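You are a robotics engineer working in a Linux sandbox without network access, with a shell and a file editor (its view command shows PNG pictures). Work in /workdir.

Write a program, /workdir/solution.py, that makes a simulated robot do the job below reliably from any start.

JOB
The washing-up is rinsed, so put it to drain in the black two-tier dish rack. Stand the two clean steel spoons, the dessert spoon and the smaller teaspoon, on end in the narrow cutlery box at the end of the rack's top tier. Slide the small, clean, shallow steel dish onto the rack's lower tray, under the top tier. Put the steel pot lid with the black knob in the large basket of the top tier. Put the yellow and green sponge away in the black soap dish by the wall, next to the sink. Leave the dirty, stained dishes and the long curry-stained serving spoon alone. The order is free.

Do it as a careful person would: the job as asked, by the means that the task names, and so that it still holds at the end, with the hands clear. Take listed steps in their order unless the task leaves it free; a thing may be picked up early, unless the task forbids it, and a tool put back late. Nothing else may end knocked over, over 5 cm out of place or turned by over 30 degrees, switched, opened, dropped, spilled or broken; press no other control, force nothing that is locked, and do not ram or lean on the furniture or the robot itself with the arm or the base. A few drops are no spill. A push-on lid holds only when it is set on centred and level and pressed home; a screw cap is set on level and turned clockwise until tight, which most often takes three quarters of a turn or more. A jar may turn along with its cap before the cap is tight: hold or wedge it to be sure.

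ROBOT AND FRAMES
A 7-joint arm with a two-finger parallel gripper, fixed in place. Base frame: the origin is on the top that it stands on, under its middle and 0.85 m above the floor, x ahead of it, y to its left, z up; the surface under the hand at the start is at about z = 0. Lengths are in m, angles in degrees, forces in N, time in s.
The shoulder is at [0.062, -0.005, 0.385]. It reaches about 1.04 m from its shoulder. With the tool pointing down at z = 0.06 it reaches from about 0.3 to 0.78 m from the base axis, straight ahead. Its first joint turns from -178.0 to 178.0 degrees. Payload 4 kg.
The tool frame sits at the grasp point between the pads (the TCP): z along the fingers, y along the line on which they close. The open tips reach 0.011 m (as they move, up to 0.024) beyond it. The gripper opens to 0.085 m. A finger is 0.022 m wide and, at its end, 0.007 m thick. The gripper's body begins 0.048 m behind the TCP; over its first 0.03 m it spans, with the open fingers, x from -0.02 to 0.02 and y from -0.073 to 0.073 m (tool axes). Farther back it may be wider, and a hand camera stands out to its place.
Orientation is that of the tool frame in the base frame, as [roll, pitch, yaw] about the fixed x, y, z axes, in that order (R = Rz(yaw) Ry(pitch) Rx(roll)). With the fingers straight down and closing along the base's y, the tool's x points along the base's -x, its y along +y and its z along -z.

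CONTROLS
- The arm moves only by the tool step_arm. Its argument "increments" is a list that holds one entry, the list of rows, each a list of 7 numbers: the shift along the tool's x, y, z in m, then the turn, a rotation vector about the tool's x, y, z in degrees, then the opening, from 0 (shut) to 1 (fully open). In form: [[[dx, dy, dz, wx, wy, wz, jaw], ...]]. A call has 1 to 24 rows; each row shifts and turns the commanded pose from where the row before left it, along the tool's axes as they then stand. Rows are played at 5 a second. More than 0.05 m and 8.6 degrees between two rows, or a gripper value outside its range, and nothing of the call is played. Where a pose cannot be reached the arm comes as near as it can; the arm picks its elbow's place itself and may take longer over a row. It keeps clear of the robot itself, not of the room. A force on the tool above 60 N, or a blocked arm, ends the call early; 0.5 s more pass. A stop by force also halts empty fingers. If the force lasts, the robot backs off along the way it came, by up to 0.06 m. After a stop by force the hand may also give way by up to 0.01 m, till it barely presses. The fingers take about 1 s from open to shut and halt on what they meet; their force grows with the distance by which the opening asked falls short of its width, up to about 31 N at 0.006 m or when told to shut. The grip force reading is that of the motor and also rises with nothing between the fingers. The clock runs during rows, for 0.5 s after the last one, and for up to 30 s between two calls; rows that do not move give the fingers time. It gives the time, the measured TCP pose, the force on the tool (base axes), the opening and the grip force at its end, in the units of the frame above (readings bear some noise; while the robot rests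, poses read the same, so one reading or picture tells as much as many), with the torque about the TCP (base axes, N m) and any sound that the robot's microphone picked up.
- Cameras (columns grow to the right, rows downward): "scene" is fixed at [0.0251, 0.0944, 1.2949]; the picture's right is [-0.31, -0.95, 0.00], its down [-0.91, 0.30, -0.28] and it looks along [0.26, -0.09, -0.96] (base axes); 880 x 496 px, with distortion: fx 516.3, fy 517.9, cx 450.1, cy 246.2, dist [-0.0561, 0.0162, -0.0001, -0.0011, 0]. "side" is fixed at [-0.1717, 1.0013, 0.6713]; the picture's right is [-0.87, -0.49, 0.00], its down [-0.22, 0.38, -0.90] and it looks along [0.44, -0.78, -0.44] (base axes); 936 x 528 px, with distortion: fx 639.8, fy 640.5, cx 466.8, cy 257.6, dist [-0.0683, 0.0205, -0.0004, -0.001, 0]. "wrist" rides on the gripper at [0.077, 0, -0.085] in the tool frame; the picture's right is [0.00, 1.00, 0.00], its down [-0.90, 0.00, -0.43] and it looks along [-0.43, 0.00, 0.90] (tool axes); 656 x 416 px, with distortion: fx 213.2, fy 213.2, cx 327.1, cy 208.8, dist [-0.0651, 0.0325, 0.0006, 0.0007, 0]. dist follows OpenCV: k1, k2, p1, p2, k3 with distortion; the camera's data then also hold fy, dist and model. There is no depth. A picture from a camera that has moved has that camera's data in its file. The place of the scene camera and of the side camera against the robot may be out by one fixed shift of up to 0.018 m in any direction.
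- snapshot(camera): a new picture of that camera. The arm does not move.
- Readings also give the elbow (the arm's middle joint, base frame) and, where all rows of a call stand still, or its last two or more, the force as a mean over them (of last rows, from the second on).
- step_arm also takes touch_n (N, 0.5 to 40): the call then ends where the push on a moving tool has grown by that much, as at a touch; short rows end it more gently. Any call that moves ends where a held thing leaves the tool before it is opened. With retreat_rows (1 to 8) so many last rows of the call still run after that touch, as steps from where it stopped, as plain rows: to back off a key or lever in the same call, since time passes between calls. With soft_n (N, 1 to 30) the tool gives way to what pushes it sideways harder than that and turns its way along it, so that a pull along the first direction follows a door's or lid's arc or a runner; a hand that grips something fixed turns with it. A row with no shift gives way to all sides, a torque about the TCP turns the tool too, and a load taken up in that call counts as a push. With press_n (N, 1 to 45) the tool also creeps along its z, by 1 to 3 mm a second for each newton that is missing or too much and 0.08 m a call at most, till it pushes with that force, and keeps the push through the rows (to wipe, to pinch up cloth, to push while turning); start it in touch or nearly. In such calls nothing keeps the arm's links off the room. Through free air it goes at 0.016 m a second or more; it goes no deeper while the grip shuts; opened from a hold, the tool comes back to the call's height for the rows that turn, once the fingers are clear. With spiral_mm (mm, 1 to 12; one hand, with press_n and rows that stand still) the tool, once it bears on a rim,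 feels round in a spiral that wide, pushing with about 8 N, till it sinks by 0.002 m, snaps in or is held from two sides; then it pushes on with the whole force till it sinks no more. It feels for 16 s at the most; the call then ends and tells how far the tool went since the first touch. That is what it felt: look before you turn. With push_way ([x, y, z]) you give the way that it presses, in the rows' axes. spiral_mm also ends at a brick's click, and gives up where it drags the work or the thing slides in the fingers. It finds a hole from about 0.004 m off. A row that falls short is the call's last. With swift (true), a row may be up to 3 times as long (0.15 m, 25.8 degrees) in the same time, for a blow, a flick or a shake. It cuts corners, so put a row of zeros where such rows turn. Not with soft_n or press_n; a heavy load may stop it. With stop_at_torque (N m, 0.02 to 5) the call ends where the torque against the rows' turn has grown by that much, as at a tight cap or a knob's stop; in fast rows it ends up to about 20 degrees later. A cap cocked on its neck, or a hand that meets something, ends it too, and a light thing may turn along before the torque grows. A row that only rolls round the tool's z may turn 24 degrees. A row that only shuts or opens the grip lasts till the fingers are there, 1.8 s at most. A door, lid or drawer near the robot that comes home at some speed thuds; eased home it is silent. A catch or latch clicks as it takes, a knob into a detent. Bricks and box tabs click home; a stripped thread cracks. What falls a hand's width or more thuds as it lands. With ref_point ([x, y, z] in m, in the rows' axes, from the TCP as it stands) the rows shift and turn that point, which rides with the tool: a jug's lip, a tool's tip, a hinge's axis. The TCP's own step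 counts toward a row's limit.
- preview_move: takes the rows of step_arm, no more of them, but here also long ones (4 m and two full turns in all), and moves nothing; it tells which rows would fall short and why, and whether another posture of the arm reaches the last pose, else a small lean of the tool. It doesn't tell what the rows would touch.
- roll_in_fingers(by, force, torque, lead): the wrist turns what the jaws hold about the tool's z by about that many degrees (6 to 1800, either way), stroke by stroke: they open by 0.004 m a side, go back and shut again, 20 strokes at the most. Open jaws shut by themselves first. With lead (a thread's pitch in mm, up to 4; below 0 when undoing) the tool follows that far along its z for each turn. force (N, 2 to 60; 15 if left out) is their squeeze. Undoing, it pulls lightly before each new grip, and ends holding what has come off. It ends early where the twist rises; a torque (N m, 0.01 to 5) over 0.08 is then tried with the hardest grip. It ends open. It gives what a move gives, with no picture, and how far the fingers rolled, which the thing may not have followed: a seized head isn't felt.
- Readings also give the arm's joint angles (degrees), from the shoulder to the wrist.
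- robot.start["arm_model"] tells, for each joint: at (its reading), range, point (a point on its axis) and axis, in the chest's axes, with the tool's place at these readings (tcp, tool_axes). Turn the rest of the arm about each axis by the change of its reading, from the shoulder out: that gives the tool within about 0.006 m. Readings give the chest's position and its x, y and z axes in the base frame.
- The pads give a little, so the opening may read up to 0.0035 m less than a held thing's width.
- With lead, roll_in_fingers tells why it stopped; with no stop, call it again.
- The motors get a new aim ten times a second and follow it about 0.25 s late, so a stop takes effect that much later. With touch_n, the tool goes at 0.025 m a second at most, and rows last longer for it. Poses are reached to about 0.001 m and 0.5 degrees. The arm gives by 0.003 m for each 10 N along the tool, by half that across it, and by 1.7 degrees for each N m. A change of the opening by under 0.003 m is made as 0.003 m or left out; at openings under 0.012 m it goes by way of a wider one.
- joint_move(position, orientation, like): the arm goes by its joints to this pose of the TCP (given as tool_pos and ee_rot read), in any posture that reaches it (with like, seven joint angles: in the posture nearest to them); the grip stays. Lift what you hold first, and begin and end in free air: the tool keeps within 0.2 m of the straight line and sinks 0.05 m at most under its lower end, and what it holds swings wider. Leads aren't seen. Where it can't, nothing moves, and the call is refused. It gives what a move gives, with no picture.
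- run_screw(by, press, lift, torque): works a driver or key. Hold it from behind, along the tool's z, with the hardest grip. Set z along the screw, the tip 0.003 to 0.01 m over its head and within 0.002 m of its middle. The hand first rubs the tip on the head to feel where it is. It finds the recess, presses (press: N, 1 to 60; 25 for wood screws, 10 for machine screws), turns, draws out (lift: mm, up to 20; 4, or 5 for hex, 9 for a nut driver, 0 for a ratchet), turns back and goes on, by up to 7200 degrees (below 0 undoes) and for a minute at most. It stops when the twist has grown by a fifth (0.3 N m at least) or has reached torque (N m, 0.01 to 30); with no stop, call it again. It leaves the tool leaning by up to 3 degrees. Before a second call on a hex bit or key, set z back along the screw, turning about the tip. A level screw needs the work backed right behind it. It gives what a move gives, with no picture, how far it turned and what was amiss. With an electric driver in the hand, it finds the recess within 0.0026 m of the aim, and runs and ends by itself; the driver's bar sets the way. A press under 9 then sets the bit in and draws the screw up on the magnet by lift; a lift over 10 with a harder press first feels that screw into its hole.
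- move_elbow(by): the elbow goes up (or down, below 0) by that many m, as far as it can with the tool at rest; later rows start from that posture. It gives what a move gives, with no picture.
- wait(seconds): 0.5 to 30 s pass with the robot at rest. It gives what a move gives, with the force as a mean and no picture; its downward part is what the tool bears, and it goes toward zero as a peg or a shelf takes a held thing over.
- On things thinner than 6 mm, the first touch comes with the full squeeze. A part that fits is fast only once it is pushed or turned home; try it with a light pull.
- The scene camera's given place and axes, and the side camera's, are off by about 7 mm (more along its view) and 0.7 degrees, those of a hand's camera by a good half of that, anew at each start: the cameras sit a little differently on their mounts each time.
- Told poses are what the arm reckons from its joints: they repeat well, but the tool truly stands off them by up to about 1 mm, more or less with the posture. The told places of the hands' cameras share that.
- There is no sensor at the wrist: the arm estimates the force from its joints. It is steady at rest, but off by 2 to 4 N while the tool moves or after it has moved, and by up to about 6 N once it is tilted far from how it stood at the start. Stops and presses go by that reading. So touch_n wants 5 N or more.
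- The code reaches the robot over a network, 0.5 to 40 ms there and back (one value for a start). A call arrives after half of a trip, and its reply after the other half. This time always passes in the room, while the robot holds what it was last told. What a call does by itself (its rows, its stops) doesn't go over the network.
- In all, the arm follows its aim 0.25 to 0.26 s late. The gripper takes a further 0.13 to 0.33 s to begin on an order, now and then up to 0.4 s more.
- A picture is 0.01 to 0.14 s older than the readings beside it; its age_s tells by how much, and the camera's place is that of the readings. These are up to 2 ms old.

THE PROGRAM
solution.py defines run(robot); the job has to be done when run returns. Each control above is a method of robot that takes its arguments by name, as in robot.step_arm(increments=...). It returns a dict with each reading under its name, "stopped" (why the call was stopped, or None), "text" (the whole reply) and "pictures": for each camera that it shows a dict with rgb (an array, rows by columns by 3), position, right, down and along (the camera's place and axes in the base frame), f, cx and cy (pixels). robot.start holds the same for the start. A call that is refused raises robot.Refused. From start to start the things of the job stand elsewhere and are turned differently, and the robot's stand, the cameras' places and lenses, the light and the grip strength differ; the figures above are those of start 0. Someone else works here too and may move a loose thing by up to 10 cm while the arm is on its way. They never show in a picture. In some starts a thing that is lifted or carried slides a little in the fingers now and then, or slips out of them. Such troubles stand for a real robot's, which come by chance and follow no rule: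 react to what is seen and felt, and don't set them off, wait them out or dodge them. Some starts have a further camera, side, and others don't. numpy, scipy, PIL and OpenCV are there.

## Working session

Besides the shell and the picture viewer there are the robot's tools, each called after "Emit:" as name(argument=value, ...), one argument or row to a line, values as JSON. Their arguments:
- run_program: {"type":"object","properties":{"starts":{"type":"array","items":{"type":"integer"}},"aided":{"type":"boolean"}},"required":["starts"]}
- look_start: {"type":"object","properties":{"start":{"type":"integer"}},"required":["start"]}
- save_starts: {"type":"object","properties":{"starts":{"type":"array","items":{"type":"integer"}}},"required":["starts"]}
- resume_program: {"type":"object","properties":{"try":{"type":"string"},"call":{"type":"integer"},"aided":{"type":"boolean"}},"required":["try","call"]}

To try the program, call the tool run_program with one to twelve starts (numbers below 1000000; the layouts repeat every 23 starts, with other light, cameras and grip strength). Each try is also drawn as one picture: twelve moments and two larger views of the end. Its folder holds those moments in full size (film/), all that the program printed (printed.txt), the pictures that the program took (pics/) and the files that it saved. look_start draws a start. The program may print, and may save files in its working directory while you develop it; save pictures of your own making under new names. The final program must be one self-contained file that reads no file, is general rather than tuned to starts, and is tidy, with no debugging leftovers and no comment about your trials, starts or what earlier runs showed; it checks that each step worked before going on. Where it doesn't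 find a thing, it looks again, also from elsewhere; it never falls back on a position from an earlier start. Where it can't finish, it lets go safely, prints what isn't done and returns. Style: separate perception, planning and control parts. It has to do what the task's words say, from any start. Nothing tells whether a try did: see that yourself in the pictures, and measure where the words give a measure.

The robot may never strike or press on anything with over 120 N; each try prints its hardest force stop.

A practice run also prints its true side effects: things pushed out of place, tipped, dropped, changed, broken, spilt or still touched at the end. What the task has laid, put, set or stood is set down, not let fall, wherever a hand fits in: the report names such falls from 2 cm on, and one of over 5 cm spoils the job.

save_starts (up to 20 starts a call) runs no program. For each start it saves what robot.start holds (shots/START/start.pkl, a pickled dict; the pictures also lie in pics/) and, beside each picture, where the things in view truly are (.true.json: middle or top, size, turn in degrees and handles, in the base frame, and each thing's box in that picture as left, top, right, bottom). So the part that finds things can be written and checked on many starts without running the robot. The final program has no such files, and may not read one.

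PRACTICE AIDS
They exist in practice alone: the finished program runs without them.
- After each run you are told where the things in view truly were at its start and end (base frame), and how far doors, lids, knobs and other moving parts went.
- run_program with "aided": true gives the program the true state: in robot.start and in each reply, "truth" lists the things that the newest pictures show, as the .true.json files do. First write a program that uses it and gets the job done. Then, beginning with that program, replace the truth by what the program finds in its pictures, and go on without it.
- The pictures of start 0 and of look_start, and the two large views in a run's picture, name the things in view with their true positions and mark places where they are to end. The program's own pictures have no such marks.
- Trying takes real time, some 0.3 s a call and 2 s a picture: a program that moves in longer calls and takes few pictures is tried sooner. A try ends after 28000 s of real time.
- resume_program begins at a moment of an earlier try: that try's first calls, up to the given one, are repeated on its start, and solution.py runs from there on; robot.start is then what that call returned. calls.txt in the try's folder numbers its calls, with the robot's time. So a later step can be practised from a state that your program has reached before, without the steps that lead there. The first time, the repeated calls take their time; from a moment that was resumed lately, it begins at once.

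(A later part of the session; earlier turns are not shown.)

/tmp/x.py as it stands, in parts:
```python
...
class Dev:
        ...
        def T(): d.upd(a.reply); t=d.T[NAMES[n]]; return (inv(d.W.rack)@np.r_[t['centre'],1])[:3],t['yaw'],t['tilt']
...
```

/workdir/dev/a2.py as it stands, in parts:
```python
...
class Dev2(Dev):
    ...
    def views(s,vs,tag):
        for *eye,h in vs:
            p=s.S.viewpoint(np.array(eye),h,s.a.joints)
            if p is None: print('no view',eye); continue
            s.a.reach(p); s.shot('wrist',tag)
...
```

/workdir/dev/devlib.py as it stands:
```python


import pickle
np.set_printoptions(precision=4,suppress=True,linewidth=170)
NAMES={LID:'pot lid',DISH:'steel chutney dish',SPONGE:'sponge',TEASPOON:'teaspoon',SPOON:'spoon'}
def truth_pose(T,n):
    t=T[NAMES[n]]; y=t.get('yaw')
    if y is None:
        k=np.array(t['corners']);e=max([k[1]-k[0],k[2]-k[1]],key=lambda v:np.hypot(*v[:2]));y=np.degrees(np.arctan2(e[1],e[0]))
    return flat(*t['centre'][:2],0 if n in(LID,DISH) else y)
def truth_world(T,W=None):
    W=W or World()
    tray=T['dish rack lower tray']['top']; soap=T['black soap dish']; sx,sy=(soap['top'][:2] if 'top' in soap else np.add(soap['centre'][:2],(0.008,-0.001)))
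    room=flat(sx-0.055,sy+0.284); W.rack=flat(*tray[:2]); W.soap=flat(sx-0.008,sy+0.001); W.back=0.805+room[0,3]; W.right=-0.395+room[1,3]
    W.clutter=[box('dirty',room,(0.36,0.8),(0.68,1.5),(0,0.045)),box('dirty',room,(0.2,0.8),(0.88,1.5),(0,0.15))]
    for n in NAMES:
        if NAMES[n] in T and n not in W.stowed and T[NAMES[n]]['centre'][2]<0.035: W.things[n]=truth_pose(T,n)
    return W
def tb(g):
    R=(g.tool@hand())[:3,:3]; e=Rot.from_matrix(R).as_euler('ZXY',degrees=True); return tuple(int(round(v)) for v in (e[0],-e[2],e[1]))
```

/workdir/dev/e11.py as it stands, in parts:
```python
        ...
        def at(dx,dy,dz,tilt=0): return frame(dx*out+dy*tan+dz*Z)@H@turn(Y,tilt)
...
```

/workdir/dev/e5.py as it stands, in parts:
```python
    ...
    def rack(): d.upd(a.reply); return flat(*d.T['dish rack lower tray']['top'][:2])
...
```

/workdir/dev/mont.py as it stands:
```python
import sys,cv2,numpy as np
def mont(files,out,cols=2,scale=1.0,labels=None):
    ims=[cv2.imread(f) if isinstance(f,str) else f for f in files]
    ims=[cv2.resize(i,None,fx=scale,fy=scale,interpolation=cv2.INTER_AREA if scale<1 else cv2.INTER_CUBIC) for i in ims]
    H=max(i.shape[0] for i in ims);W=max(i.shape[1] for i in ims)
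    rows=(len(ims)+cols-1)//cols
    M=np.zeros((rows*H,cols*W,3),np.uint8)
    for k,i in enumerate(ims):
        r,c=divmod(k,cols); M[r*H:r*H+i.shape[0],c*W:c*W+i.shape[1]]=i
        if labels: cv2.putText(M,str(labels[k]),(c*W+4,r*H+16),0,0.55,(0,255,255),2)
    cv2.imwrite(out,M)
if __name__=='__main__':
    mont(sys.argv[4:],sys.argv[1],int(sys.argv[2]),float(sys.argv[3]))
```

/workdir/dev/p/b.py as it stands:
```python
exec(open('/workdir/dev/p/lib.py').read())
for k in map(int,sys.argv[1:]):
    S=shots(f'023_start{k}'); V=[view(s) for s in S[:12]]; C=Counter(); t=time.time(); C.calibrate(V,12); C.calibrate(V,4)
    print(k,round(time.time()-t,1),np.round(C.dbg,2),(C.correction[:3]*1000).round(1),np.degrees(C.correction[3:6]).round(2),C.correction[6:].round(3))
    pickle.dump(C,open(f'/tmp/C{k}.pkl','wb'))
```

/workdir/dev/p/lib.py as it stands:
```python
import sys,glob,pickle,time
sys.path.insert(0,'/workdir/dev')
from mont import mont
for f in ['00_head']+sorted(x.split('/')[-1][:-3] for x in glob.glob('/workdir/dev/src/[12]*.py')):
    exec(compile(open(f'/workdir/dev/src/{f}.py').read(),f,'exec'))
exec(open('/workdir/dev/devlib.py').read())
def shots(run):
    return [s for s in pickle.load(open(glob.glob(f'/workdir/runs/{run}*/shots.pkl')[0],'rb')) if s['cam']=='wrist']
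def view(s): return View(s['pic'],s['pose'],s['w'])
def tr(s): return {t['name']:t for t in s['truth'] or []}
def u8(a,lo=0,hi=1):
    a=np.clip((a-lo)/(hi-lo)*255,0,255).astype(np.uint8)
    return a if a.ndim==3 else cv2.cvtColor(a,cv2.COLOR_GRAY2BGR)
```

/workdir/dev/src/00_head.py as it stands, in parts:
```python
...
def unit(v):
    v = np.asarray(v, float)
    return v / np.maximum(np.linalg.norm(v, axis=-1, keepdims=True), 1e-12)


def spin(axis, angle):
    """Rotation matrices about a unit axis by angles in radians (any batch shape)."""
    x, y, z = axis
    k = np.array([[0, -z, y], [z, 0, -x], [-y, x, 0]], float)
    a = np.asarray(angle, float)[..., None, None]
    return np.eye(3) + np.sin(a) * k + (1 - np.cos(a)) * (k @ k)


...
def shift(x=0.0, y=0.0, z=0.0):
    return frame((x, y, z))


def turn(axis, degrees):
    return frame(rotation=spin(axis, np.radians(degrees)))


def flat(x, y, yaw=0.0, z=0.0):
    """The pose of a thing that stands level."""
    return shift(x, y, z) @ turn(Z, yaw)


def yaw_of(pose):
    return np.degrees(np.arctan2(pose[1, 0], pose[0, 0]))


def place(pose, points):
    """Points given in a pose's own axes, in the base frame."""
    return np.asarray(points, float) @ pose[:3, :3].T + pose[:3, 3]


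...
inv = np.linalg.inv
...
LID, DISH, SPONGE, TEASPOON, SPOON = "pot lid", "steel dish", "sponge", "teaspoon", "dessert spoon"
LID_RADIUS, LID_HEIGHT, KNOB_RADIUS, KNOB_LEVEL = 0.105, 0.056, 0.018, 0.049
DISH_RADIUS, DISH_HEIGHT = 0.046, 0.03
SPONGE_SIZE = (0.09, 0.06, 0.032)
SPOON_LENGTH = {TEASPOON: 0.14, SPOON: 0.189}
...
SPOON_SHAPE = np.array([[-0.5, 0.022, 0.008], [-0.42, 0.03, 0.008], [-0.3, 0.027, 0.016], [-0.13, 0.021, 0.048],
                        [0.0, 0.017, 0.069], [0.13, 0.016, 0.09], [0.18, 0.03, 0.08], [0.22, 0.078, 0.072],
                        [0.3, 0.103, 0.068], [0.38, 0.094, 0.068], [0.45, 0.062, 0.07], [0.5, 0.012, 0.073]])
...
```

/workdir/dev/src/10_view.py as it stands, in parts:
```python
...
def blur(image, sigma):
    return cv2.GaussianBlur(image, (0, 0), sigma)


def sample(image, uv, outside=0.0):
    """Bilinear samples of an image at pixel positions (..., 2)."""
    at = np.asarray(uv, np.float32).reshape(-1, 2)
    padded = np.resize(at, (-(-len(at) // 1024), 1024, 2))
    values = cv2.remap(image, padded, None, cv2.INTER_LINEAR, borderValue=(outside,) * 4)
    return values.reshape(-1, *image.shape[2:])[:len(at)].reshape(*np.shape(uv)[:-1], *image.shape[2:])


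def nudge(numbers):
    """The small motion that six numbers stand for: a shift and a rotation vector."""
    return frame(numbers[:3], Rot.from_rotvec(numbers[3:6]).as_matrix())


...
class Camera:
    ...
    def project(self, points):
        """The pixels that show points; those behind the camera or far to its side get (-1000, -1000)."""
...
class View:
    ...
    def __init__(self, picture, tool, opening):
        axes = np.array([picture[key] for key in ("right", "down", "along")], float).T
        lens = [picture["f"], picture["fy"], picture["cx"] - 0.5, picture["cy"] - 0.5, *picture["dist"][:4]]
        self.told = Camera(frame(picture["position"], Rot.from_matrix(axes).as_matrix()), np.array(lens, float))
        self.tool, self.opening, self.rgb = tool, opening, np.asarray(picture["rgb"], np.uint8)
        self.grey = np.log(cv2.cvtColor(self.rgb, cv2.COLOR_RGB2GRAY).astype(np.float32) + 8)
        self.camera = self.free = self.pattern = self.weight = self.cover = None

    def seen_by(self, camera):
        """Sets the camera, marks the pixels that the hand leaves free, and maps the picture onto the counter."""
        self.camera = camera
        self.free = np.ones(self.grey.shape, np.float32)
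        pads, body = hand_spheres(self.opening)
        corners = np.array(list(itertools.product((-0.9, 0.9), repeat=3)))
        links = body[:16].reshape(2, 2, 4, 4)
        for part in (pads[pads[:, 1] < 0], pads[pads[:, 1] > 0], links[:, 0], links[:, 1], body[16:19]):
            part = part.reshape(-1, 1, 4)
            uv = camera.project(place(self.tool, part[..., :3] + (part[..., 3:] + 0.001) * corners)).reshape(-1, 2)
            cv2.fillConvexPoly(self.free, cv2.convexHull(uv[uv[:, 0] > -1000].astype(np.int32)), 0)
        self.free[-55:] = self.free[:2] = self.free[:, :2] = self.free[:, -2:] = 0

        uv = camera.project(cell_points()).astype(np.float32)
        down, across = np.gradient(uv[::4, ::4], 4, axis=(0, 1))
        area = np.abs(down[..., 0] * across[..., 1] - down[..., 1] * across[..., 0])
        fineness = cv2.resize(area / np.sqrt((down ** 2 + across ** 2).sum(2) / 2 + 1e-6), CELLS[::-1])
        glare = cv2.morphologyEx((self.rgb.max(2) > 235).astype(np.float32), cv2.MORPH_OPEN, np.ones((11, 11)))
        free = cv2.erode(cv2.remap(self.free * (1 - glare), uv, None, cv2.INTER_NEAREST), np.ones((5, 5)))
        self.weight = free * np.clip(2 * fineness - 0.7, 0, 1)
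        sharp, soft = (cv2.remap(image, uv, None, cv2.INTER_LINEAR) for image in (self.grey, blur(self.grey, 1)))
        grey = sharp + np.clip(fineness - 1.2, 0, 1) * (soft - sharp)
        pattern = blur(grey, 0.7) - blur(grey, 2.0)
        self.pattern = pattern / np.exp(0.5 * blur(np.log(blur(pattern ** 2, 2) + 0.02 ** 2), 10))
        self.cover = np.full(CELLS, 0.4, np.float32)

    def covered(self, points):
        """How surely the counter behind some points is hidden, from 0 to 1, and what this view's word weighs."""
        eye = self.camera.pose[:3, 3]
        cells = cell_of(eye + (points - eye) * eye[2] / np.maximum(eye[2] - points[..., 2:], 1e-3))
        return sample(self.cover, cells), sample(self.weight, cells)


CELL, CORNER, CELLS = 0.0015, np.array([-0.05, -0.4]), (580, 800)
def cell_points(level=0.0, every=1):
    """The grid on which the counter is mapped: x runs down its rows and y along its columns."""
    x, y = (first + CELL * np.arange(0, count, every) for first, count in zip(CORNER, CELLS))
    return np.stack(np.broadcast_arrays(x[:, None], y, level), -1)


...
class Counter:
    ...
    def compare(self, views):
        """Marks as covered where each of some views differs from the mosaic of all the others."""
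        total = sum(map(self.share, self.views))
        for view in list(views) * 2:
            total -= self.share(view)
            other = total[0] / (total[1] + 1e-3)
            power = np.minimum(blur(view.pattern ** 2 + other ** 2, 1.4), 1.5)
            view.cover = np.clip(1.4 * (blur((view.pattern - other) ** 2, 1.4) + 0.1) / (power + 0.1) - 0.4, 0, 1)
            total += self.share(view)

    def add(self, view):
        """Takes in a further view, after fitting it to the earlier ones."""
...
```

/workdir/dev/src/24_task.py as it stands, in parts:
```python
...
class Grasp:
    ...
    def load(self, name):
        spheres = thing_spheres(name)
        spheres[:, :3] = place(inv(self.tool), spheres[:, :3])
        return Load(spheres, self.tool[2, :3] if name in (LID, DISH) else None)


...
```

View /workdir/dev/m1.png

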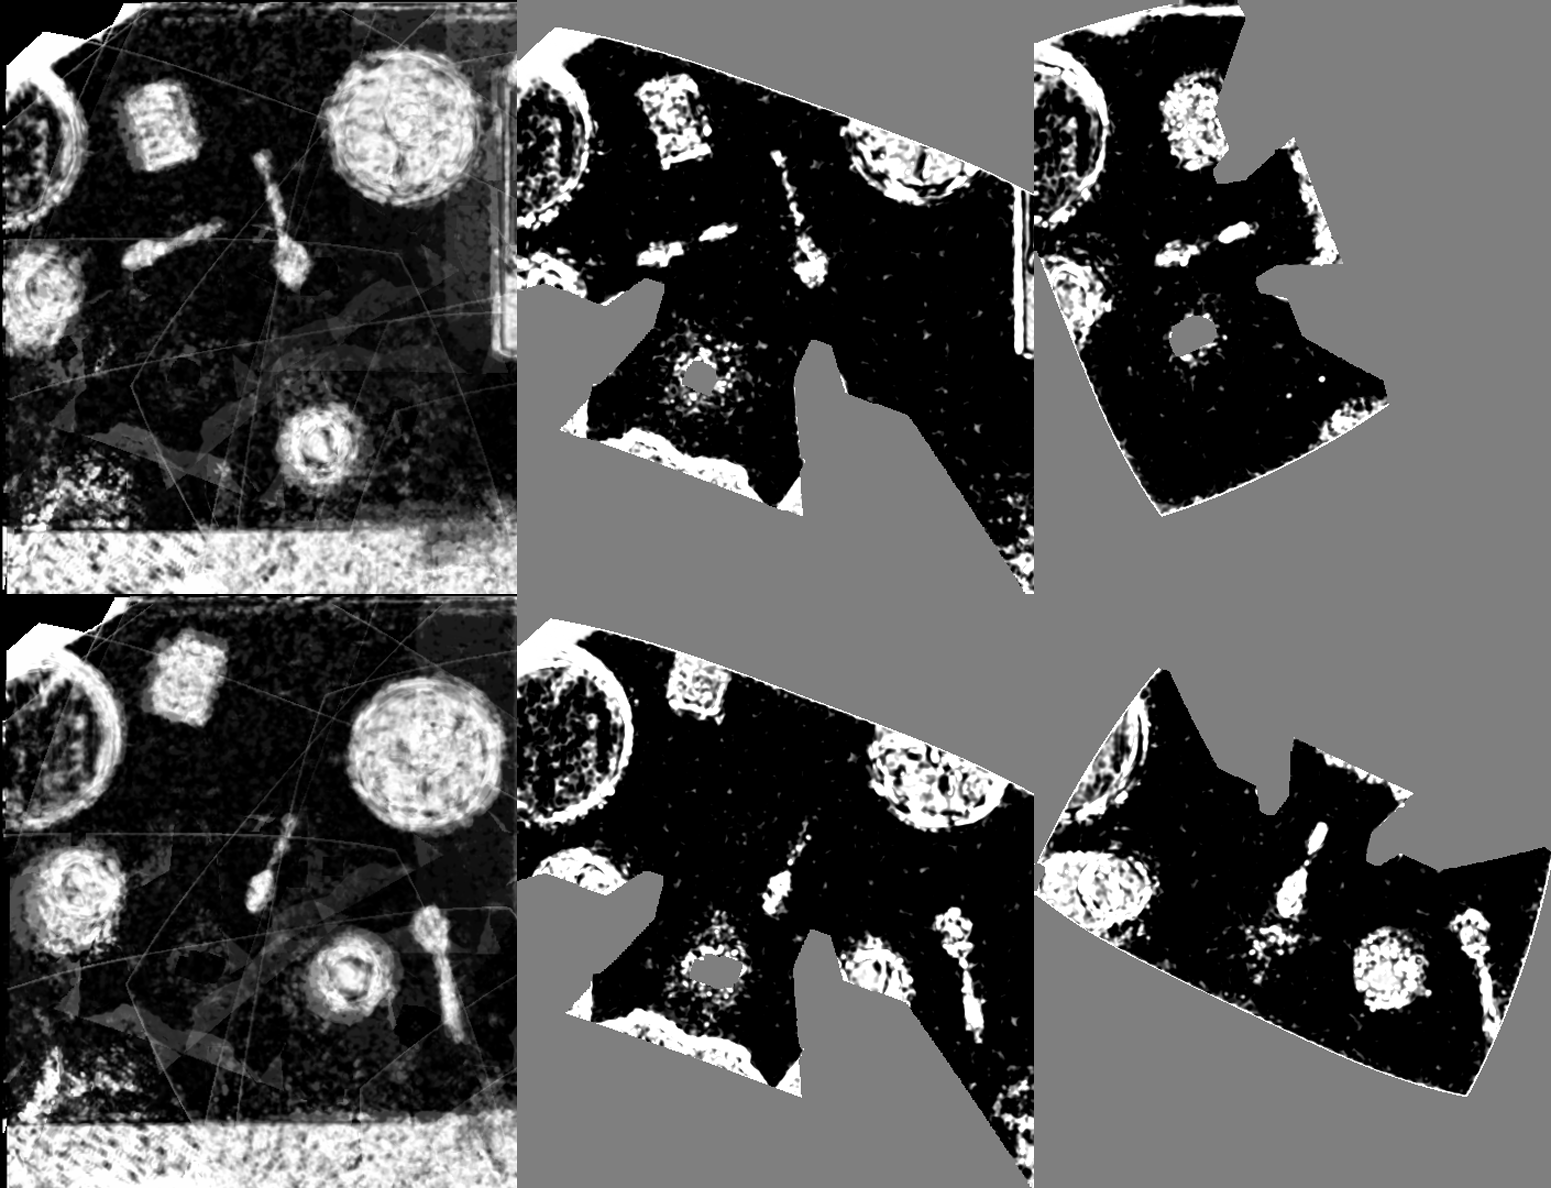

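```bash
cd /workdir && python3 - <<'EOF'
s=open('dev/src/10_view.py').read()
s=s.replace("self.free[-55:] =","self.free[-75:] =")
s=s.replace('''        sharp, soft = (cv2.remap(image, uv, None, cv2.INTER_LINEAR) for image in (self.grey, blur(self.grey, 1)))
''','''        sharp, soft = (cv2.remap(image, uv, None, cv2.INTER_LINEAR, borderMode=cv2.BORDER_REFLECT)
                       for image in (self.grey, blur(self.grey, 1)))
''')
s=s.replace('''        self.cover = np.full(CELLS, 0.4, np.float32)
''','''        dy, dx = np.gradient(self.pattern)
        xx, xy, yy = blur(dx * dx, 3), blur(dx * dy, 3), blur(dy * dy, 3)
        self.lines = np.clip(4 * np.hypot(xx - yy, 2 * xy) / (xx + yy + 0.01) - 2.2, 0, 1)
        self.cover = np.maximum(self.lines, 0.4)
''').replace("self.weight = self.cover = None","self.weight = self.lines = self.cover = None")
s=s.replace("/ (power + 0.1) - 0.4, 0, 1)","/ (power + 0.1) - 0.4, view.lines, 1)")
open('dev/src/10_view.py','w').write(s)
EOF
python3 dev/p/b.py 1 2 3 4 5 6 >/dev/null
cat > dev/p/d.py <<'EOF'
exec(open('/workdir/dev/p/lib.py').read())
def outline(name):
    n=SPOON_LENGTH[name]; x=np.r_[np.linspace(-.5,.15,27),np.linspace(.16,.5,35)]
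    h,z=np.interp(x,SPOON_SHAPE[:,0],SPOON_SHAPE[:,1]),np.interp(x,SPOON_SHAPE[:,0],SPOON_SHAPE[:,2])
    return n*np.r_[np.c_[x,h,z],np.c_[x,-h,z][::-1]]
ims=[]
for k,n in ((1,SPOON),(1,TEASPOON),(4,SPOON),(6,SPOON),(6,TEASPOON)):
    C=pickle.load(open(f'/tmp/C{k}.pkl','rb')); S=shots(f'023_start{k}')
    s=[s for s in S if s['tag']=='hover '+n][0]; v=view(s); C.add(v); T=tr(s)
    P=place(truth_pose(T,n),outline(n)); print(k,n,T[NAMES[n]])
    uv=v.camera.project(P); c=uv.mean(0).astype(int); Z_=5
    im=cv2.resize((255*(v.rgb[...,::-1]/255)**.7).astype(np.uint8),None,fx=Z_,fy=Z_,interpolation=cv2.INTER_CUBIC)
    for p in uv[::2]: cv2.circle(im,tuple(((p+.5)*Z_).astype(int)),1,(0,0,255),-1)
    ims.append(im[max(0,(c[1]-85)*Z_):(c[1]+125)*Z_,(c[0]-30)*Z_:(c[0]+30)*Z_])
mont(ims,'dev/m1.png',5,1.0)
EOF
python3 dev/p/d.py
```

```text
1 dessert spoon {'name': 'spoon', 'centre': [0.204, 0.287, 0.009], 'size': [0.189, 0.039, 0.018], 'yaw': -82.0, 'tilt': 0, 'foot_top_z': [0.0, 0.018], 'handles': [[0.2, 0.313, 0.008]]}
1 teaspoon {'name': 'teaspoon', 'centre': [0.392, 0.43, 0.007], 'size': [0.14, 0.029, 0.014], 'yaw': 38.0, 'tilt': 0, 'foot_top_z': [0.0, 0.014], 'handles': [[0.377, 0.418, 0.007]]}
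4 dessert spoon {'name': 'spoon', 'centre': [0.522, 0.418, 0.009], 'size': [0.189, 0.039, 0.018], 'yaw': -165.0, 'tilt': 0, 'foot_top_z': [0.0, 0.018], 'handles': [[0.547, 0.425, 0.008]]}
6 dessert spoon {'name': 'spoon', 'centre': [0.299, 0.195, 0.009], 'size': [0.189, 0.039, 0.018], 'yaw': 15.0, 'tilt': 0, 'foot_top_z': [0.0, 0.018], 'handles': [[0.274, 0.188, 0.008]]}
6 teaspoon {'name': 'teaspoon', 'centre': [0.453, 0.427, 0.007], 'size': [0.14, 0.029, 0.014], 'yaw': 155.0, 'tilt': 0, 'foot_top_z': [0.0, 0.014], 'handles': [[0.471, 0.419, 0.007]]}
```

View /workdir/dev/m1.png

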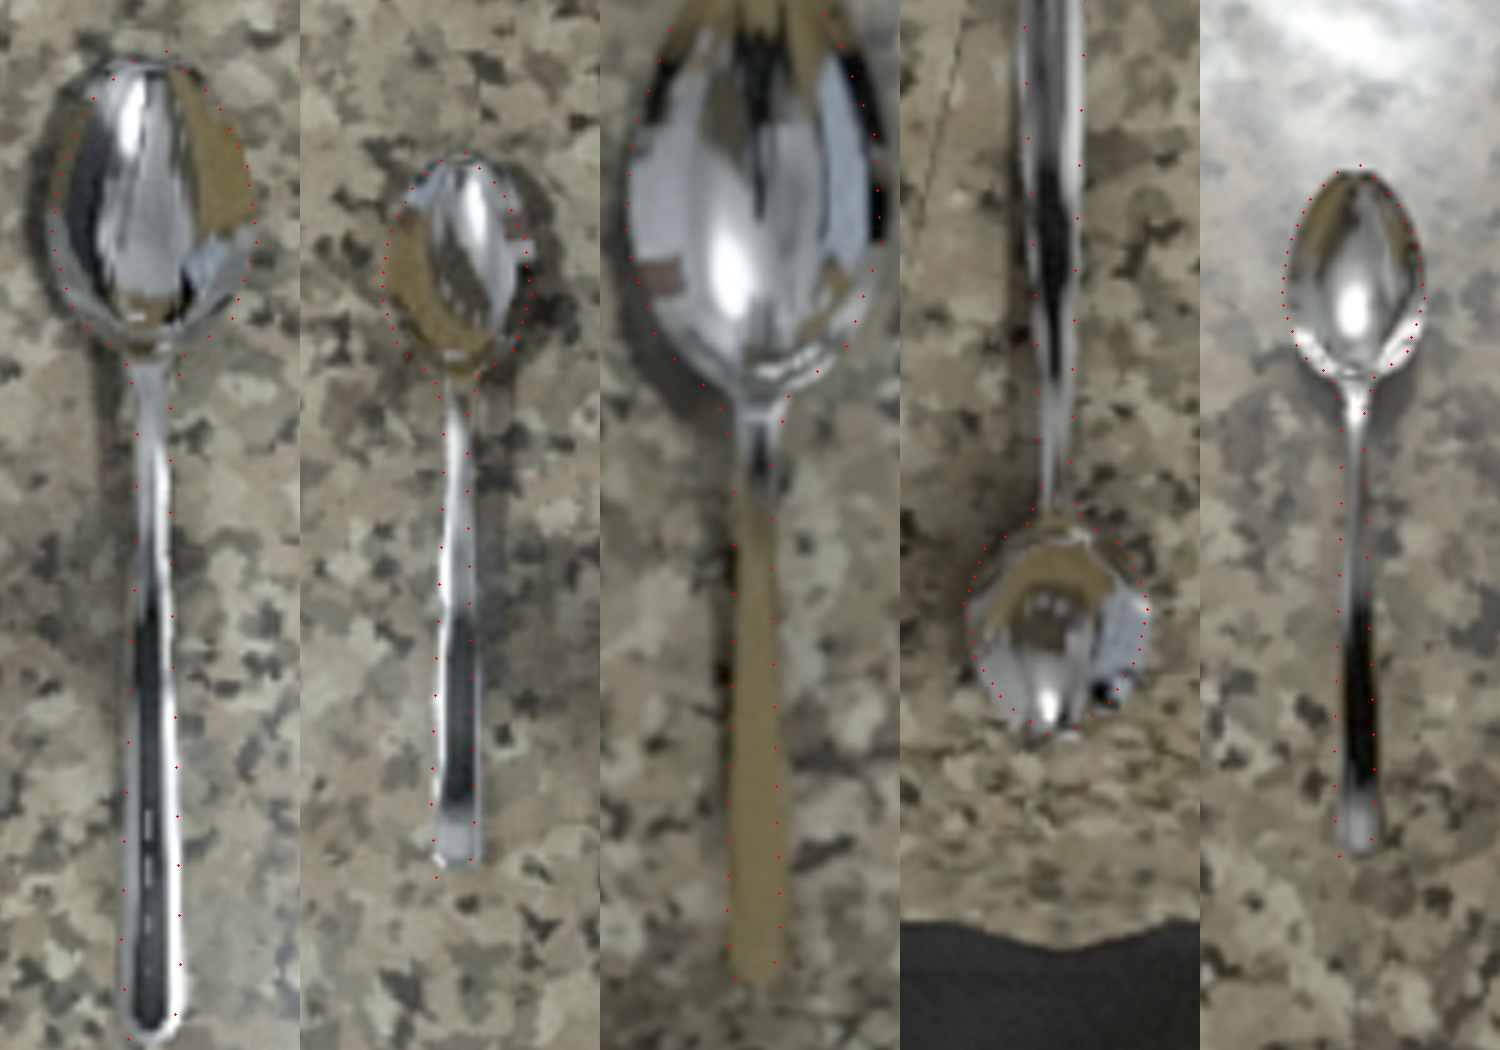

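```bash
cd /workdir && python3 - <<'EOF'
s=open('dev/src/10_view.py').read()
s=s.replace('''        self.camera = self.free =''','''        tone = blur(np.log(self.rgb.astype(np.float32) + 8), 0.6)
        self.slope_down, self.slope_across = np.gradient(tone, axis=(0, 1))
        self.camera = self.free =''')
s=s.replace('''    def covered(self, points):''','''    def colours(self, points):
        """The colours at which points are seen, and whether they are."""
        uv = self.camera.project(points)
        return sample(self.rgb, uv).astype(np.float32), sample(self.free, uv)

    def edges(self, points, directions):
        """How plainly edges run through some points in some directions, from -1 to 1, and whether they are seen."""
        uv = self.camera.project(points)
        du, dv = np.moveaxis(unit(self.camera.project(points + 0.001 * directions) - uv)[..., None], -2, 0)
        down, across = sample(self.slope_down, uv), sample(self.slope_across, uv)
        over, along = ((du * down - dv * across) ** 2).mean(-1), ((du * across + dv * down) ** 2).mean(-1)
        return (over - 3 * along) / (over + 3 * along + 0.004) + 0.25, sample(self.free, uv)

    def covered(self, points):''')
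open('dev/src/10_view.py','w').write(s)
EOF
cat > dev/src/12_things.py <<'EOF'


# Perception: the things ---------------------------------------------------------------------------

def ring(radius, z, count=60):
    angles = np.arange(count) * 2 * np.pi / count
    return np.c_[radius * np.cos(angles), radius * np.sin(angles), np.full(count, z)]


def oblong(half_x, half_y, z, corner, count=80):
    """Evenly spaced points round a rectangle with rounded corners."""
    loop = ring(corner, z, 48) @ spin(Z, 0.06).T
    loop[:, :2] += np.sign(loop[:, :2]) * (half_x - corner, half_y - corner)
    return evenly(loop, count)


def evenly(loop, count):
    loop = np.vstack([loop, loop[:1]])
    way = np.r_[0, np.cumsum(np.linalg.norm(np.diff(loop, axis=0), axis=1))]
    return np.stack([np.interp(np.arange(count) * way[-1] / count, way, axis) for axis in loop.T], 1)


def directions(loop):
    return unit(np.roll(loop, -1, 0) - np.roll(loop, 1, 0))


class Figure:
    """A thing's outline in its own frame, with points within it and around it, and its further edges."""

    def __init__(self, outline, *further, inset=0.004):
        outward = unit(np.cross(directions(outline), Z))
        self.level = outline[:, 2].mean()
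        self.within = np.vstack([outline - outward * np.minimum(by, np.abs(outline[:, 1:2]) + (inset > 0.004))
                                 for by in (inset, 2.5 * inset)])
        self.around = np.vstack([outline + outward * by for by in (0.006, 0.011)])
        self.edges = np.vstack([outline, *further])
        self.directions = np.vstack([directions(loop) for loop in (outline, *further)])


def spoon_outline(name):
    shape = SPOON_SHAPE * SPOON_LENGTH[name]
    return evenly(np.vstack([shape * [1, -1, 1], shape[::-1]]), 120)


FIGURES = {LID: Figure(ring(LID_RADIUS, 0.004, 90), ring(KNOB_RADIUS, LID_HEIGHT - 0.002, 20), inset=0.008),
           DISH: Figure(ring(DISH_RADIUS, DISH_HEIGHT), inset=0.006),
           SPONGE: Figure(oblong(SPONGE_SIZE[0] / 2, SPONGE_SIZE[1] / 2, SPONGE_SIZE[2], 0.006), inset=0.005),
           TEASPOON: Figure(spoon_outline(TEASPOON)), SPOON: Figure(spoon_outline(SPOON))}


def greenness(rgb):
    red, green, blue = np.moveaxis(rgb + 6, -1, 0)
    return np.clip((green / np.maximum(red, 0.8 * blue) - 1.15) / 0.25, 0, 1)


def yellowness(rgb):
    red, green, blue = np.moveaxis(rgb + 6, -1, 0)
    return np.clip((np.minimum(red, 1.5 * green) / blue - 2.3) / 0.7, 0, 1)


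def mean_over(readings, axis=-1, doubt=3.0):
    """The weighted mean of (values, weights) from several views, drawn toward zero where little is seen."""
    readings = list(readings)
    return sum((v * w).sum(axis) for v, w in readings) / (sum(w.sum(axis) for _, w in readings) + doubt)


def presence(name, view, points):
    """How much some points look as if they lay on a thing: the sponge is green, the rest hide the granite."""
    if name != SPONGE:
        return view.covered(points)
    rgb, seen = view.colours(points)
    return greenness(rgb), seen


def each_placed(poses, points):
    return points @ poses[:, :3, :3].transpose(0, 2, 1) + poses[:, None, :3, 3]


def contrast(name, views, poses):
    """For each pose, how much more the thing seems to be within its outline than around it."""
    within, around = each_placed(poses, FIGURES[name].within), each_placed(poses, FIGURES[name].around)
    return (mean_over((presence(name, view, within) for view in views), doubt=20)
            - mean_over(presence(name, view, around) for view in views))


def crispness(figure, views, poses):
    """For each pose, how plainly the figure's edges show."""
    points, along = each_placed(poses, figure.edges), figure.directions @ poses[:, :3, :3].transpose(0, 2, 1)
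    return mean_over((view.edges(points, along) for view in views), doubt=10)


def climb(score, pose, spread, rounds=7, count=80):
    """The best pose near a given one, and its score. `spread` tells how far to search: along and about
    the pose's own axes, in metres and degrees."""
    rng = np.random.default_rng(0)
    middle, scale = np.zeros(6), np.array(spread) * [1, 1, 1, np.pi / 180, np.pi / 180, np.pi / 180]
    shape = np.eye(6)
    for _ in range(rounds):
        trials = middle + rng.normal(size=(count, 6)) @ np.linalg.cholesky(shape).T
        steps = np.tile(np.eye(4), (count, 1, 1))
        steps[:, :3, 3], steps[:, :3, :3] = (trials * scale)[:, :3], Rot.from_rotvec((trials * scale)[:, 3:]).as_matrix()
        best = trials[np.argsort(-score(pose @ steps) + 0.003 * (trials ** 2).sum(1))[:count // 6]]
        shape = 0.2 * shape + 0.8 * (np.cov(best.T) + 0.3 * np.outer(best.mean(0) - middle, best.mean(0) - middle))
        middle = best.mean(0)
    pose = pose @ nudge(middle * scale)
    return pose, score(pose[None])[0]


def candidates(name, views, allowed, count):
    """Level poses at which a thing's outline best matches what the views show, from a search of all the counter."""
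    figure, cell = FIGURES[name], 2 * CELL
    points = cell_points(figure.level, 2)
    found = mean_over(((value[..., None], weight[..., None]) for value, weight in
                       (presence(name, view, points) for view in views)), doubt=0.1).astype(np.float32)
    yaws = np.arange(0, {LID: 1, DISH: 1, SPONGE: 180}.get(name, 360), 10 if name == SPONGE else 5)
    half = int(np.abs(figure.around).max() / cell) + 2

    def stencil(marks, yaw):
        rows, columns = (np.round(place(turn(Z, yaw), marks)[:, :2] / cell).astype(int) + half).T
        kernel = np.zeros((2 * half + 1,) * 2, np.float32)
        np.add.at(kernel, (rows, columns), 1 / len(marks))
        return kernel

    scores = np.array([cv2.filter2D(found, -1, stencil(figure.within, yaw) - stencil(figure.around, yaw),
                                    borderType=cv2.BORDER_REPLICATE) for yaw in yaws])
    best, poses = np.where(allowed(points), scores.max(0), -1), []
    for _ in range(count):
        i, j = np.unravel_index(best.argmax(), best.shape)
        poses.append(flat(*points[i, j, :2], yaws[scores[:, i, j].argmax()]))
        best[np.linalg.norm(points - points[i, j], axis=2) < 0.04] = -1
    return poses


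def settle(name, views, pose):
    """Fits a thing that lies level to the views. Returns its pose and how well it fits."""
    yaw = 0 if name in (LID, DISH) else 1
    pose, _ = climb(lambda poses: contrast(name, views, poses), pose, (0.005, 0.005, 0, 0, 0, 4 * yaw), 4, 48)
    return climb(lambda poses: 0.5 * contrast(name, views, poses) + crispness(FIGURES[name], views, poses),
                 pose, (0.003, 0.002 + 0.001 * (1 - yaw), 0, 0, 0, 1.5 * yaw), 6, 48)
EOF
python3 dev/p/b.py 1 2 3 4 5 6 >/dev/null
cat > dev/p/e.py <<'EOF'
exec(open('/workdir/dev/p/lib.py').read())
for k in map(int,sys.argv[1:]):
    C=pickle.load(open(f'/tmp/C{k}.pkl','rb')); V=C.views; C.compare(V); S=shots(f'023_start{k}'); T={}
    for s in S[:12]: T.update(tr(s))
    V=V[4:]; t=time.time(); print('start',k)
    for n in (SPONGE,LID,DISH,SPOON,TEASPOON):
        tp=truth_pose(T,n); o=''
        for p in candidates(n,V,lambda P:P[...,1]>0.1,3):
            q,sc=settle(n,V,p); e=inv(tp)@q; c=contrast(n,V,q[None])[0]
            o+=(f' | OK {e[0,3]*1000:4.1f} {e[1,3]*1000:4.1f} {(yaw_of(e)+90)%180-90 if n==SPONGE else yaw_of(e):4.1f}' if np.hypot(*e[:2,3])<.015 else f' | at {q[0,3]:.2f} {q[1,3]:.2f}')+f' c{c:.2f} e{sc-.5*c:.2f}'
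        print(f'  {n:13s}',o)
    print('  t',round(time.time()-t,1))
EOF
python3 dev/p/e.py 1 2 3 4 5 6
```

```text
start 1Traceback (most recent call last):
  File "/workdir/dev/p/e.py", line 8, in <module>
    for p in candidates(n,V,lambda P:P[...,1]>0.1,3):
             ~~~~~~~~~~^^^^^^^^^^^^^^^^^^^^^^^^^^^^^
  File "12_things", line 124, in candidates
  File "12_things", line 121, in stencil
IndexError: index 41 is out of bounds for axis 0 with size 41
```

```bash
cd /workdir && sed -i 's/half = int(np.abs(figure.around).max() \/ cell) + 2/half = int(np.linalg.norm(figure.around, axis=1).max() \/ cell) + 2/' dev/src/12_things.py && python3 dev/p/e.py 1 2 3 4 5 6
```

```text
start 1
  sponge         | OK  1.8 -0.5 -0.3 c0.96 e0.74 | at 0.55 0.52 c0.49 e0.45 | at 0.50 0.52 c0.43 e0.36
  pot lid        | OK  0.8 -0.2  0.0 c0.75 e0.80 | at 0.04 0.41 c0.24 e0.16 | at 0.06 0.38 c0.31 e0.19
  steel dish     | at 0.53 0.52 c0.46 e0.20 | OK  2.1  0.5  0.0 c0.33 e0.67 | at 0.67 0.73 c0.23 e0.05
  dessert spoon  | OK  0.8  0.7  0.3 c0.61 e0.70 | at 0.39 0.42 c0.48 e0.35 | at 0.76 0.66 c0.24 e0.15
  teaspoon       | OK  0.7 -0.9 -0.7 c0.76 e0.63 | at 0.20 0.28 c0.56 e0.29 | at 0.75 0.68 c0.51 e0.39
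  t 2.2
start 2
  sponge         | OK -0.7  3.1 -0.3 c0.93 e0.55 | at 0.68 0.61 c0.45 e0.31 | at 0.73 0.60 c0.42 e0.32
  pot lid        | OK -0.2 -0.5  0.0 c0.73 e0.76 | at 0.06 0.70 c0.13 e0.14 | at 0.62 0.78 c0.57 e0.41
  steel dish     | OK  1.1 -0.6  0.0 c0.55 e0.66 | at 0.70 0.61 c0.45 e0.24 | at 0.40 0.74 c0.21 e0.33
  dessert spoon  | OK  2.0 -0.1  0.7 c0.58 e0.68 | at 0.45 0.55 c0.50 e0.26 | at -0.03 0.22 c0.07 e0.17
  teaspoon       | OK  1.1  0.1  0.4 c0.73 e0.59 | at 0.27 0.31 c0.53 e0.44 | at 0.80 0.14 c0.42 e0.34
  t 2.2
start 3
  sponge         | OK -0.4  0.9  0.2 c0.93 e0.79 | at 0.53 0.57 c0.42 e0.41 | OK  1.4  0.3 -6.3 c0.93 e0.47
  pot lid        | OK -0.6  0.8  0.0 c0.68 e0.76 | at 0.05 0.70 c0.18 e0.14 | at 0.63 0.79 c0.55 e0.46
  steel dish     | OK -0.6  1.6  0.0 c0.57 e0.59 | at 0.56 0.57 c0.41 e0.26 | at 0.42 0.74 c0.08 e0.51
  dessert spoon  | at 0.39 0.59 c0.59 e0.37 | OK  1.2 -0.2  0.4 c0.63 e0.67 | at 0.80 0.21 c0.47 e0.28
  teaspoon       | OK -0.8 -0.4  0.8 c0.72 e0.67 | at 0.80 0.23 c0.51 e0.33 | at 0.80 0.11 c0.51 e0.33
  t 2.4
start 4
  sponge         | OK  0.0  0.5 -0.1 c0.95 e0.70 | OK  0.9  1.7 -5.5 c0.93 e0.48 | at 0.62 0.57 c0.44 e0.39
  pot lid        | OK -0.1  1.8  0.0 c0.75 e0.70 | at 0.06 0.70 c0.23 e0.14 | at 0.63 0.79 c0.57 e0.40
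  steel dish     | OK  0.4  0.5  0.0 c0.55 e0.66 | at 0.64 0.57 c0.43 e0.29 | at 0.41 0.74 c0.18 e0.39
  dessert spoon  | OK  1.6 -0.8 -0.3 c0.65 e0.52 | at 0.80 0.20 c0.42 e0.29 | at 0.80 0.26 c0.42 e0.30
  teaspoon       | OK  1.6  0.1 -0.4 c0.62 e0.65 | at 0.80 0.24 c0.53 e0.31 | at 0.80 0.17 c0.49 e0.35
  t 2.5
start 5
  sponge         | OK  0.2  0.1 -0.1 c0.94 e0.77 | OK  3.1 -0.5  0.7 c0.93 e0.58 | at 0.45 0.56 c0.38 e0.34
  pot lid        | OK -0.2  1.5  0.0 c0.76 e0.78 | at 0.05 0.71 c0.09 e0.18 | at 0.63 0.79 c0.55 e0.43
  steel dish     | OK  2.0  0.4  0.0 c0.57 e0.64 | at 0.45 0.60 c0.40 e0.22 | at 0.42 0.74 c0.22 e0.35
  dessert spoon  | OK  1.2 -0.6  0.1 c0.65 e0.62 | at 0.80 0.24 c0.44 e0.28 | at 0.50 0.47 c0.49 e0.34
  teaspoon       | OK  0.4  0.4 -0.5 c0.73 e0.64 | at 0.75 0.71 c0.53 e0.02 | at 0.80 0.24 c0.48 e0.34
  t 2.3
start 6
  sponge         | OK -1.4  0.1 -0.2 c0.96 e0.57 | OK  1.8  0.7  0.1 c0.96 e0.49 | at 0.72 0.53 c0.43 e0.31
  pot lid        | OK  1.3  0.5  0.0 c0.74 e0.78 | at 0.05 0.72 c0.16 e0.15 | at 0.01 0.69 c0.23 e0.18
  steel dish     | OK  1.9  0.8  0.0 c0.58 e0.65 | at 0.71 0.72 c0.30 e0.07 | at 0.71 0.54 c0.44 e0.11
  dessert spoon  | OK  2.9  0.4 -0.2 c0.67 e0.58 | at 0.80 0.24 c0.42 e0.30 | at 0.80 0.16 c0.40 e0.28
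  teaspoon       | OK -0.3 -0.7  0.2 c0.63 e0.60 | at 0.29 0.19 c0.48 e0.28 | at 0.80 0.19 c0.46 e0.37
  t 2.5
```

```bash
cd /workdir && cat > dev/p/f.py <<'EOF'
exec(open('/workdir/dev/p/lib.py').read())
k=4; C=pickle.load(open(f'/tmp/C{k}.pkl','rb')); S=shots(f'023_start{k}'); T={}
for s in S[:12]: T.update(tr(s))
W=truth_world(T); ims=[]
for i in range(4):
    v=C.views[i]; Z_=2
    im=cv2.resize((255*(v.rgb[...,::-1]/255)**.55).astype(np.uint8),None,fx=Z_,fy=Z_,interpolation=cv2.INTER_CUBIC)
    P=np.vstack([place(W.rack,oblong(.146,.243,.272,.01,120)),place(W.rack,oblong(.1286,.229,.272,.002,60)),place(W.soap,oblong(.1555,.1,.05,.04,60))])
    for p in v.camera.project(P): cv2.circle(im,tuple(((p+.5)*Z_).astype(int)),1,(0,0,255),-1)
    ims.append(im[:720,200:1100] if i!=1 else im[:720,100:1000])
mont(ims,'dev/m1.png',2,0.9)
EOF
python3 dev/p/f.py
```

```text
(no output)
```

View /workdir/dev/m1.png

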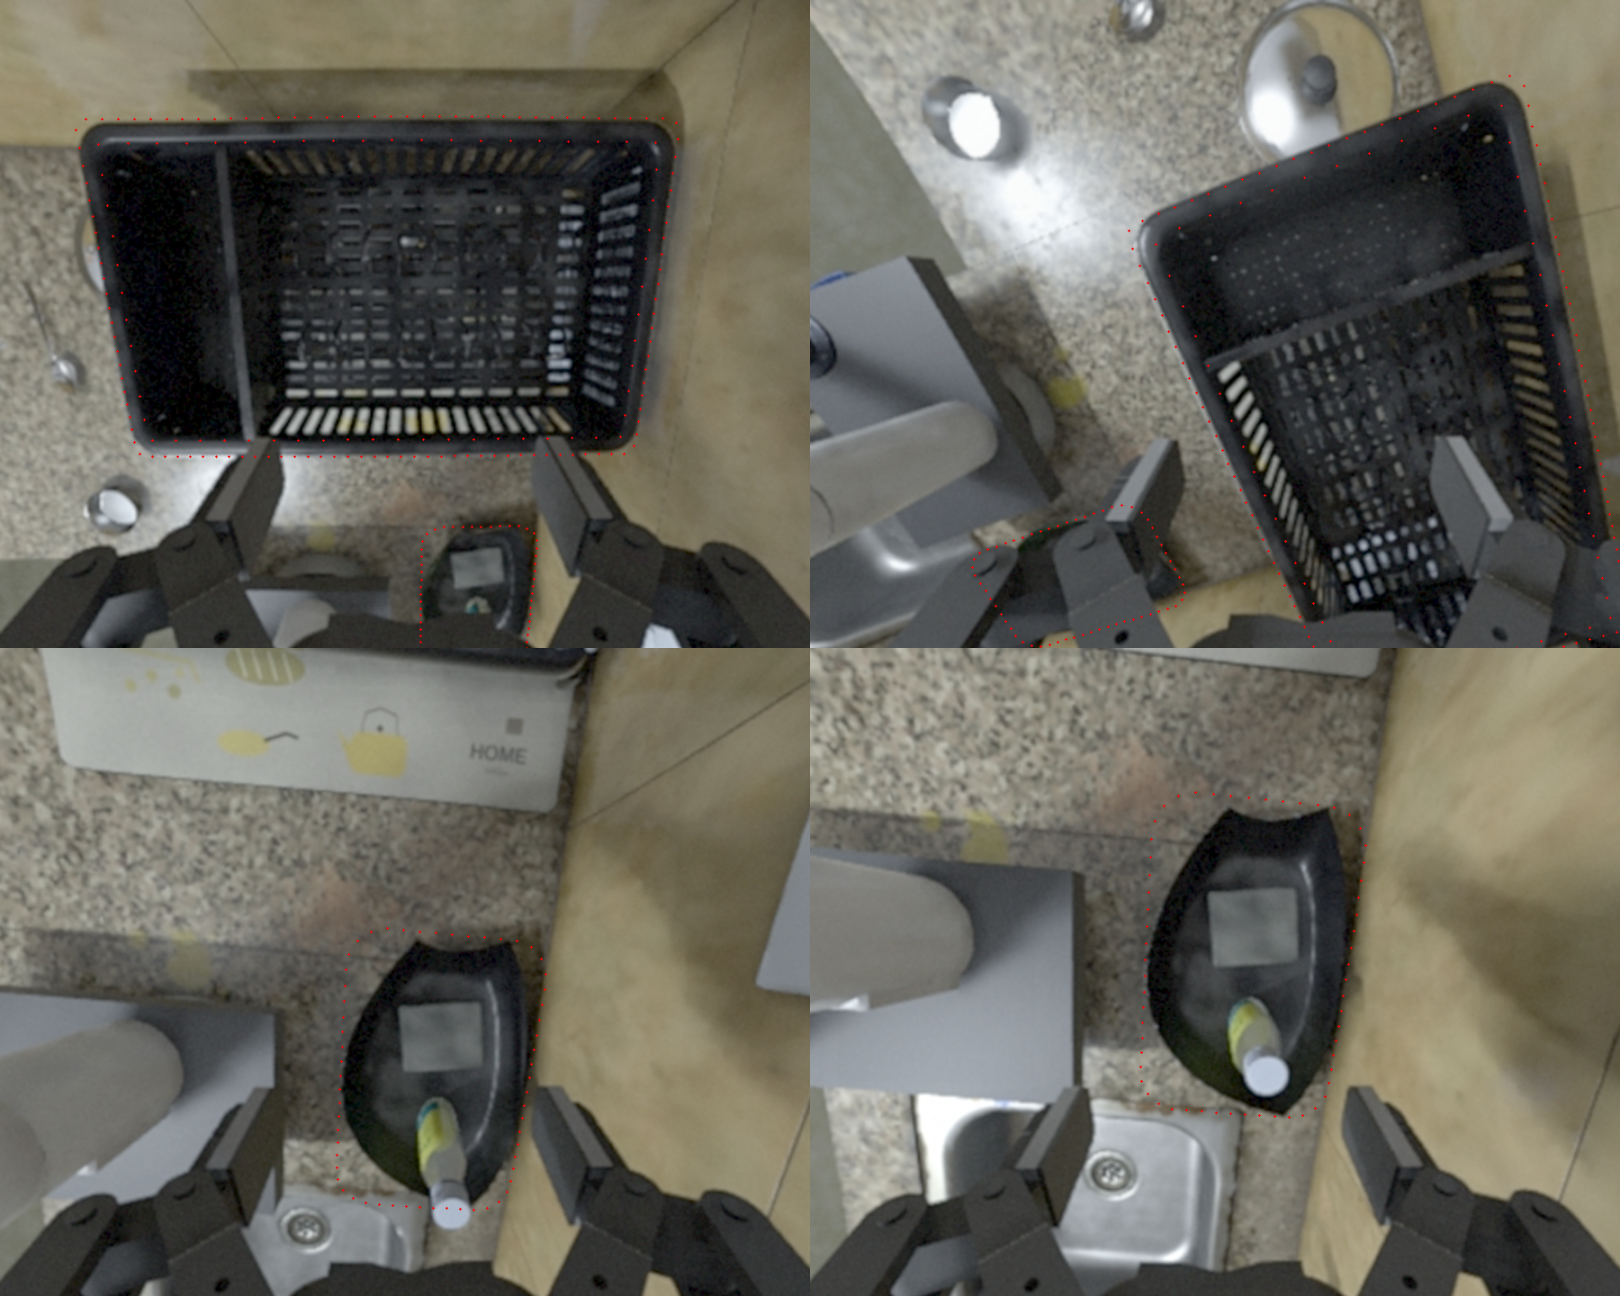

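```bash
cd /workdir && cat > dev/p/g.py <<'EOF'
exec(open('/workdir/dev/p/lib.py').read())
from scipy.optimize import minimize
D=[]
for k in range(1,7):
    C=pickle.load(open(f'/tmp/C{k}.pkl','rb')); S=shots(f'023_start{k}'); T={}
    for s in S[:12]: T.update(tr(s))
    V=C.views
    for v in V: v.pattern=v.lines=v.cover=v.weight=None
    D.append((V,truth_world(T),T))
class F:
    def __init__(s,l): s.edges=l; s.directions=directions(l)
def step(v,P,N,d=.002): return np.mean(sample(v.grey,v.camera.project(P+d*N))-sample(v.grey,v.camera.project(P-d*N)),where=sample(v.free,v.camera.project(P))>0.5)
def f(p):
    l=oblong(*p[:4],120); N=unit(np.cross(directions(l),Z))
    return -np.mean([step(v,place(W.rack@shift(*p[4:]),l),N) for V,W,T in D for v in V[:2]])
r=minimize(f,[.143,.243,.265,.025,0,0],method='Nelder-Mead',options=dict(initial_simplex=np.array([.143,.243,.265,.025,0,0])+np.vstack([np.zeros(6),.004*np.eye(6)]),maxfev=500)); print('rack',r.x,r.fun)
for n,x0 in ((LID,[.106,.005]),(DISH,[.046,.03])):
    def f(p): return -np.mean([crispness(F(ring(*p,90)),V[4:],truth_pose(T,n)[None])[0] for V,W,T in D])
    r=minimize(f,x0,method='Nelder-Mead',options=dict(initial_simplex=np.array(x0)+np.vstack([np.zeros(2),.002*np.eye(2)]))); print(n,r.x,r.fun)
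def f(p): return -np.mean([crispness(F(oblong(*p,80)),V[4:],truth_pose(T,SPONGE)[None])[0] for V,W,T in D])
x0=[.045,.03,.032,.005]; r=minimize(f,x0,method='Nelder-Mead',options=dict(initial_simplex=np.array(x0)+np.vstack([np.zeros(4),.002*np.eye(4)]))); print(SPONGE,r.x,r.fun)
for n in (SPOON,TEASPOON):
  def f(p): return -np.mean([crispness(F(spoon_outline(n)*[p[0],p[1],1]+[p[2],0,p[3]]),V[4:],truth_pose(T,n)[None])[0] for V,W,T in D])
  x0=[1,1,0,0]; r=minimize(f,x0,method='Nelder-Mead',options=dict(initial_simplex=np.array(x0)+np.vstack([np.zeros(4),np.diag([.02,.05,.002,.002])]))); print(n,r.x,r.fun,f(x0))
g=np.stack(np.broadcast_arrays(np.arange(.18,-.18,-.0005)[:,None],np.arange(.12,-.12,-.0005),0),-1); ims=[]
for z in (.016,.035,.05):
    im=np.mean([sample(v.rgb,v.camera.project(place(W.soap,g+[0,0,z]))) for V,W,T in D for v in V[2:4]],0)
    im=(255*(im[...,::-1]/255)**.55).astype(np.uint8).copy()
    for a in range(-16,17,2):
        for b in range(-10,11,2): cv2.circle(im,(240-20*b,360-20*a),2 if a%10==0 or b%10==0 else 1,(0,0,255),-1)
    ims.append(im)
mont(ims,'dev/m1.png',3,1)
EOF
python3 dev/p/g.py
```

```text
rack [0.1453 0.2452 0.2692 0.0277 0.0001 0.0003] -0.9825277924537659
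pot lid [0.1061 0.0027] -0.7481729440824029
steel dish [0.0456 0.0279] -0.7078302098638005
sponge [0.0466 0.0314 0.0307 0.0065] -0.7637563910613797
dessert spoon [ 0.998   1.0611  0.0016 -0.0004] -0.6202211399850845 -0.5737896005151253
teaspoon [1.0005 1.0467 0.0007 0.0004] -0.6077097936226514 -0.5935157176171107
```

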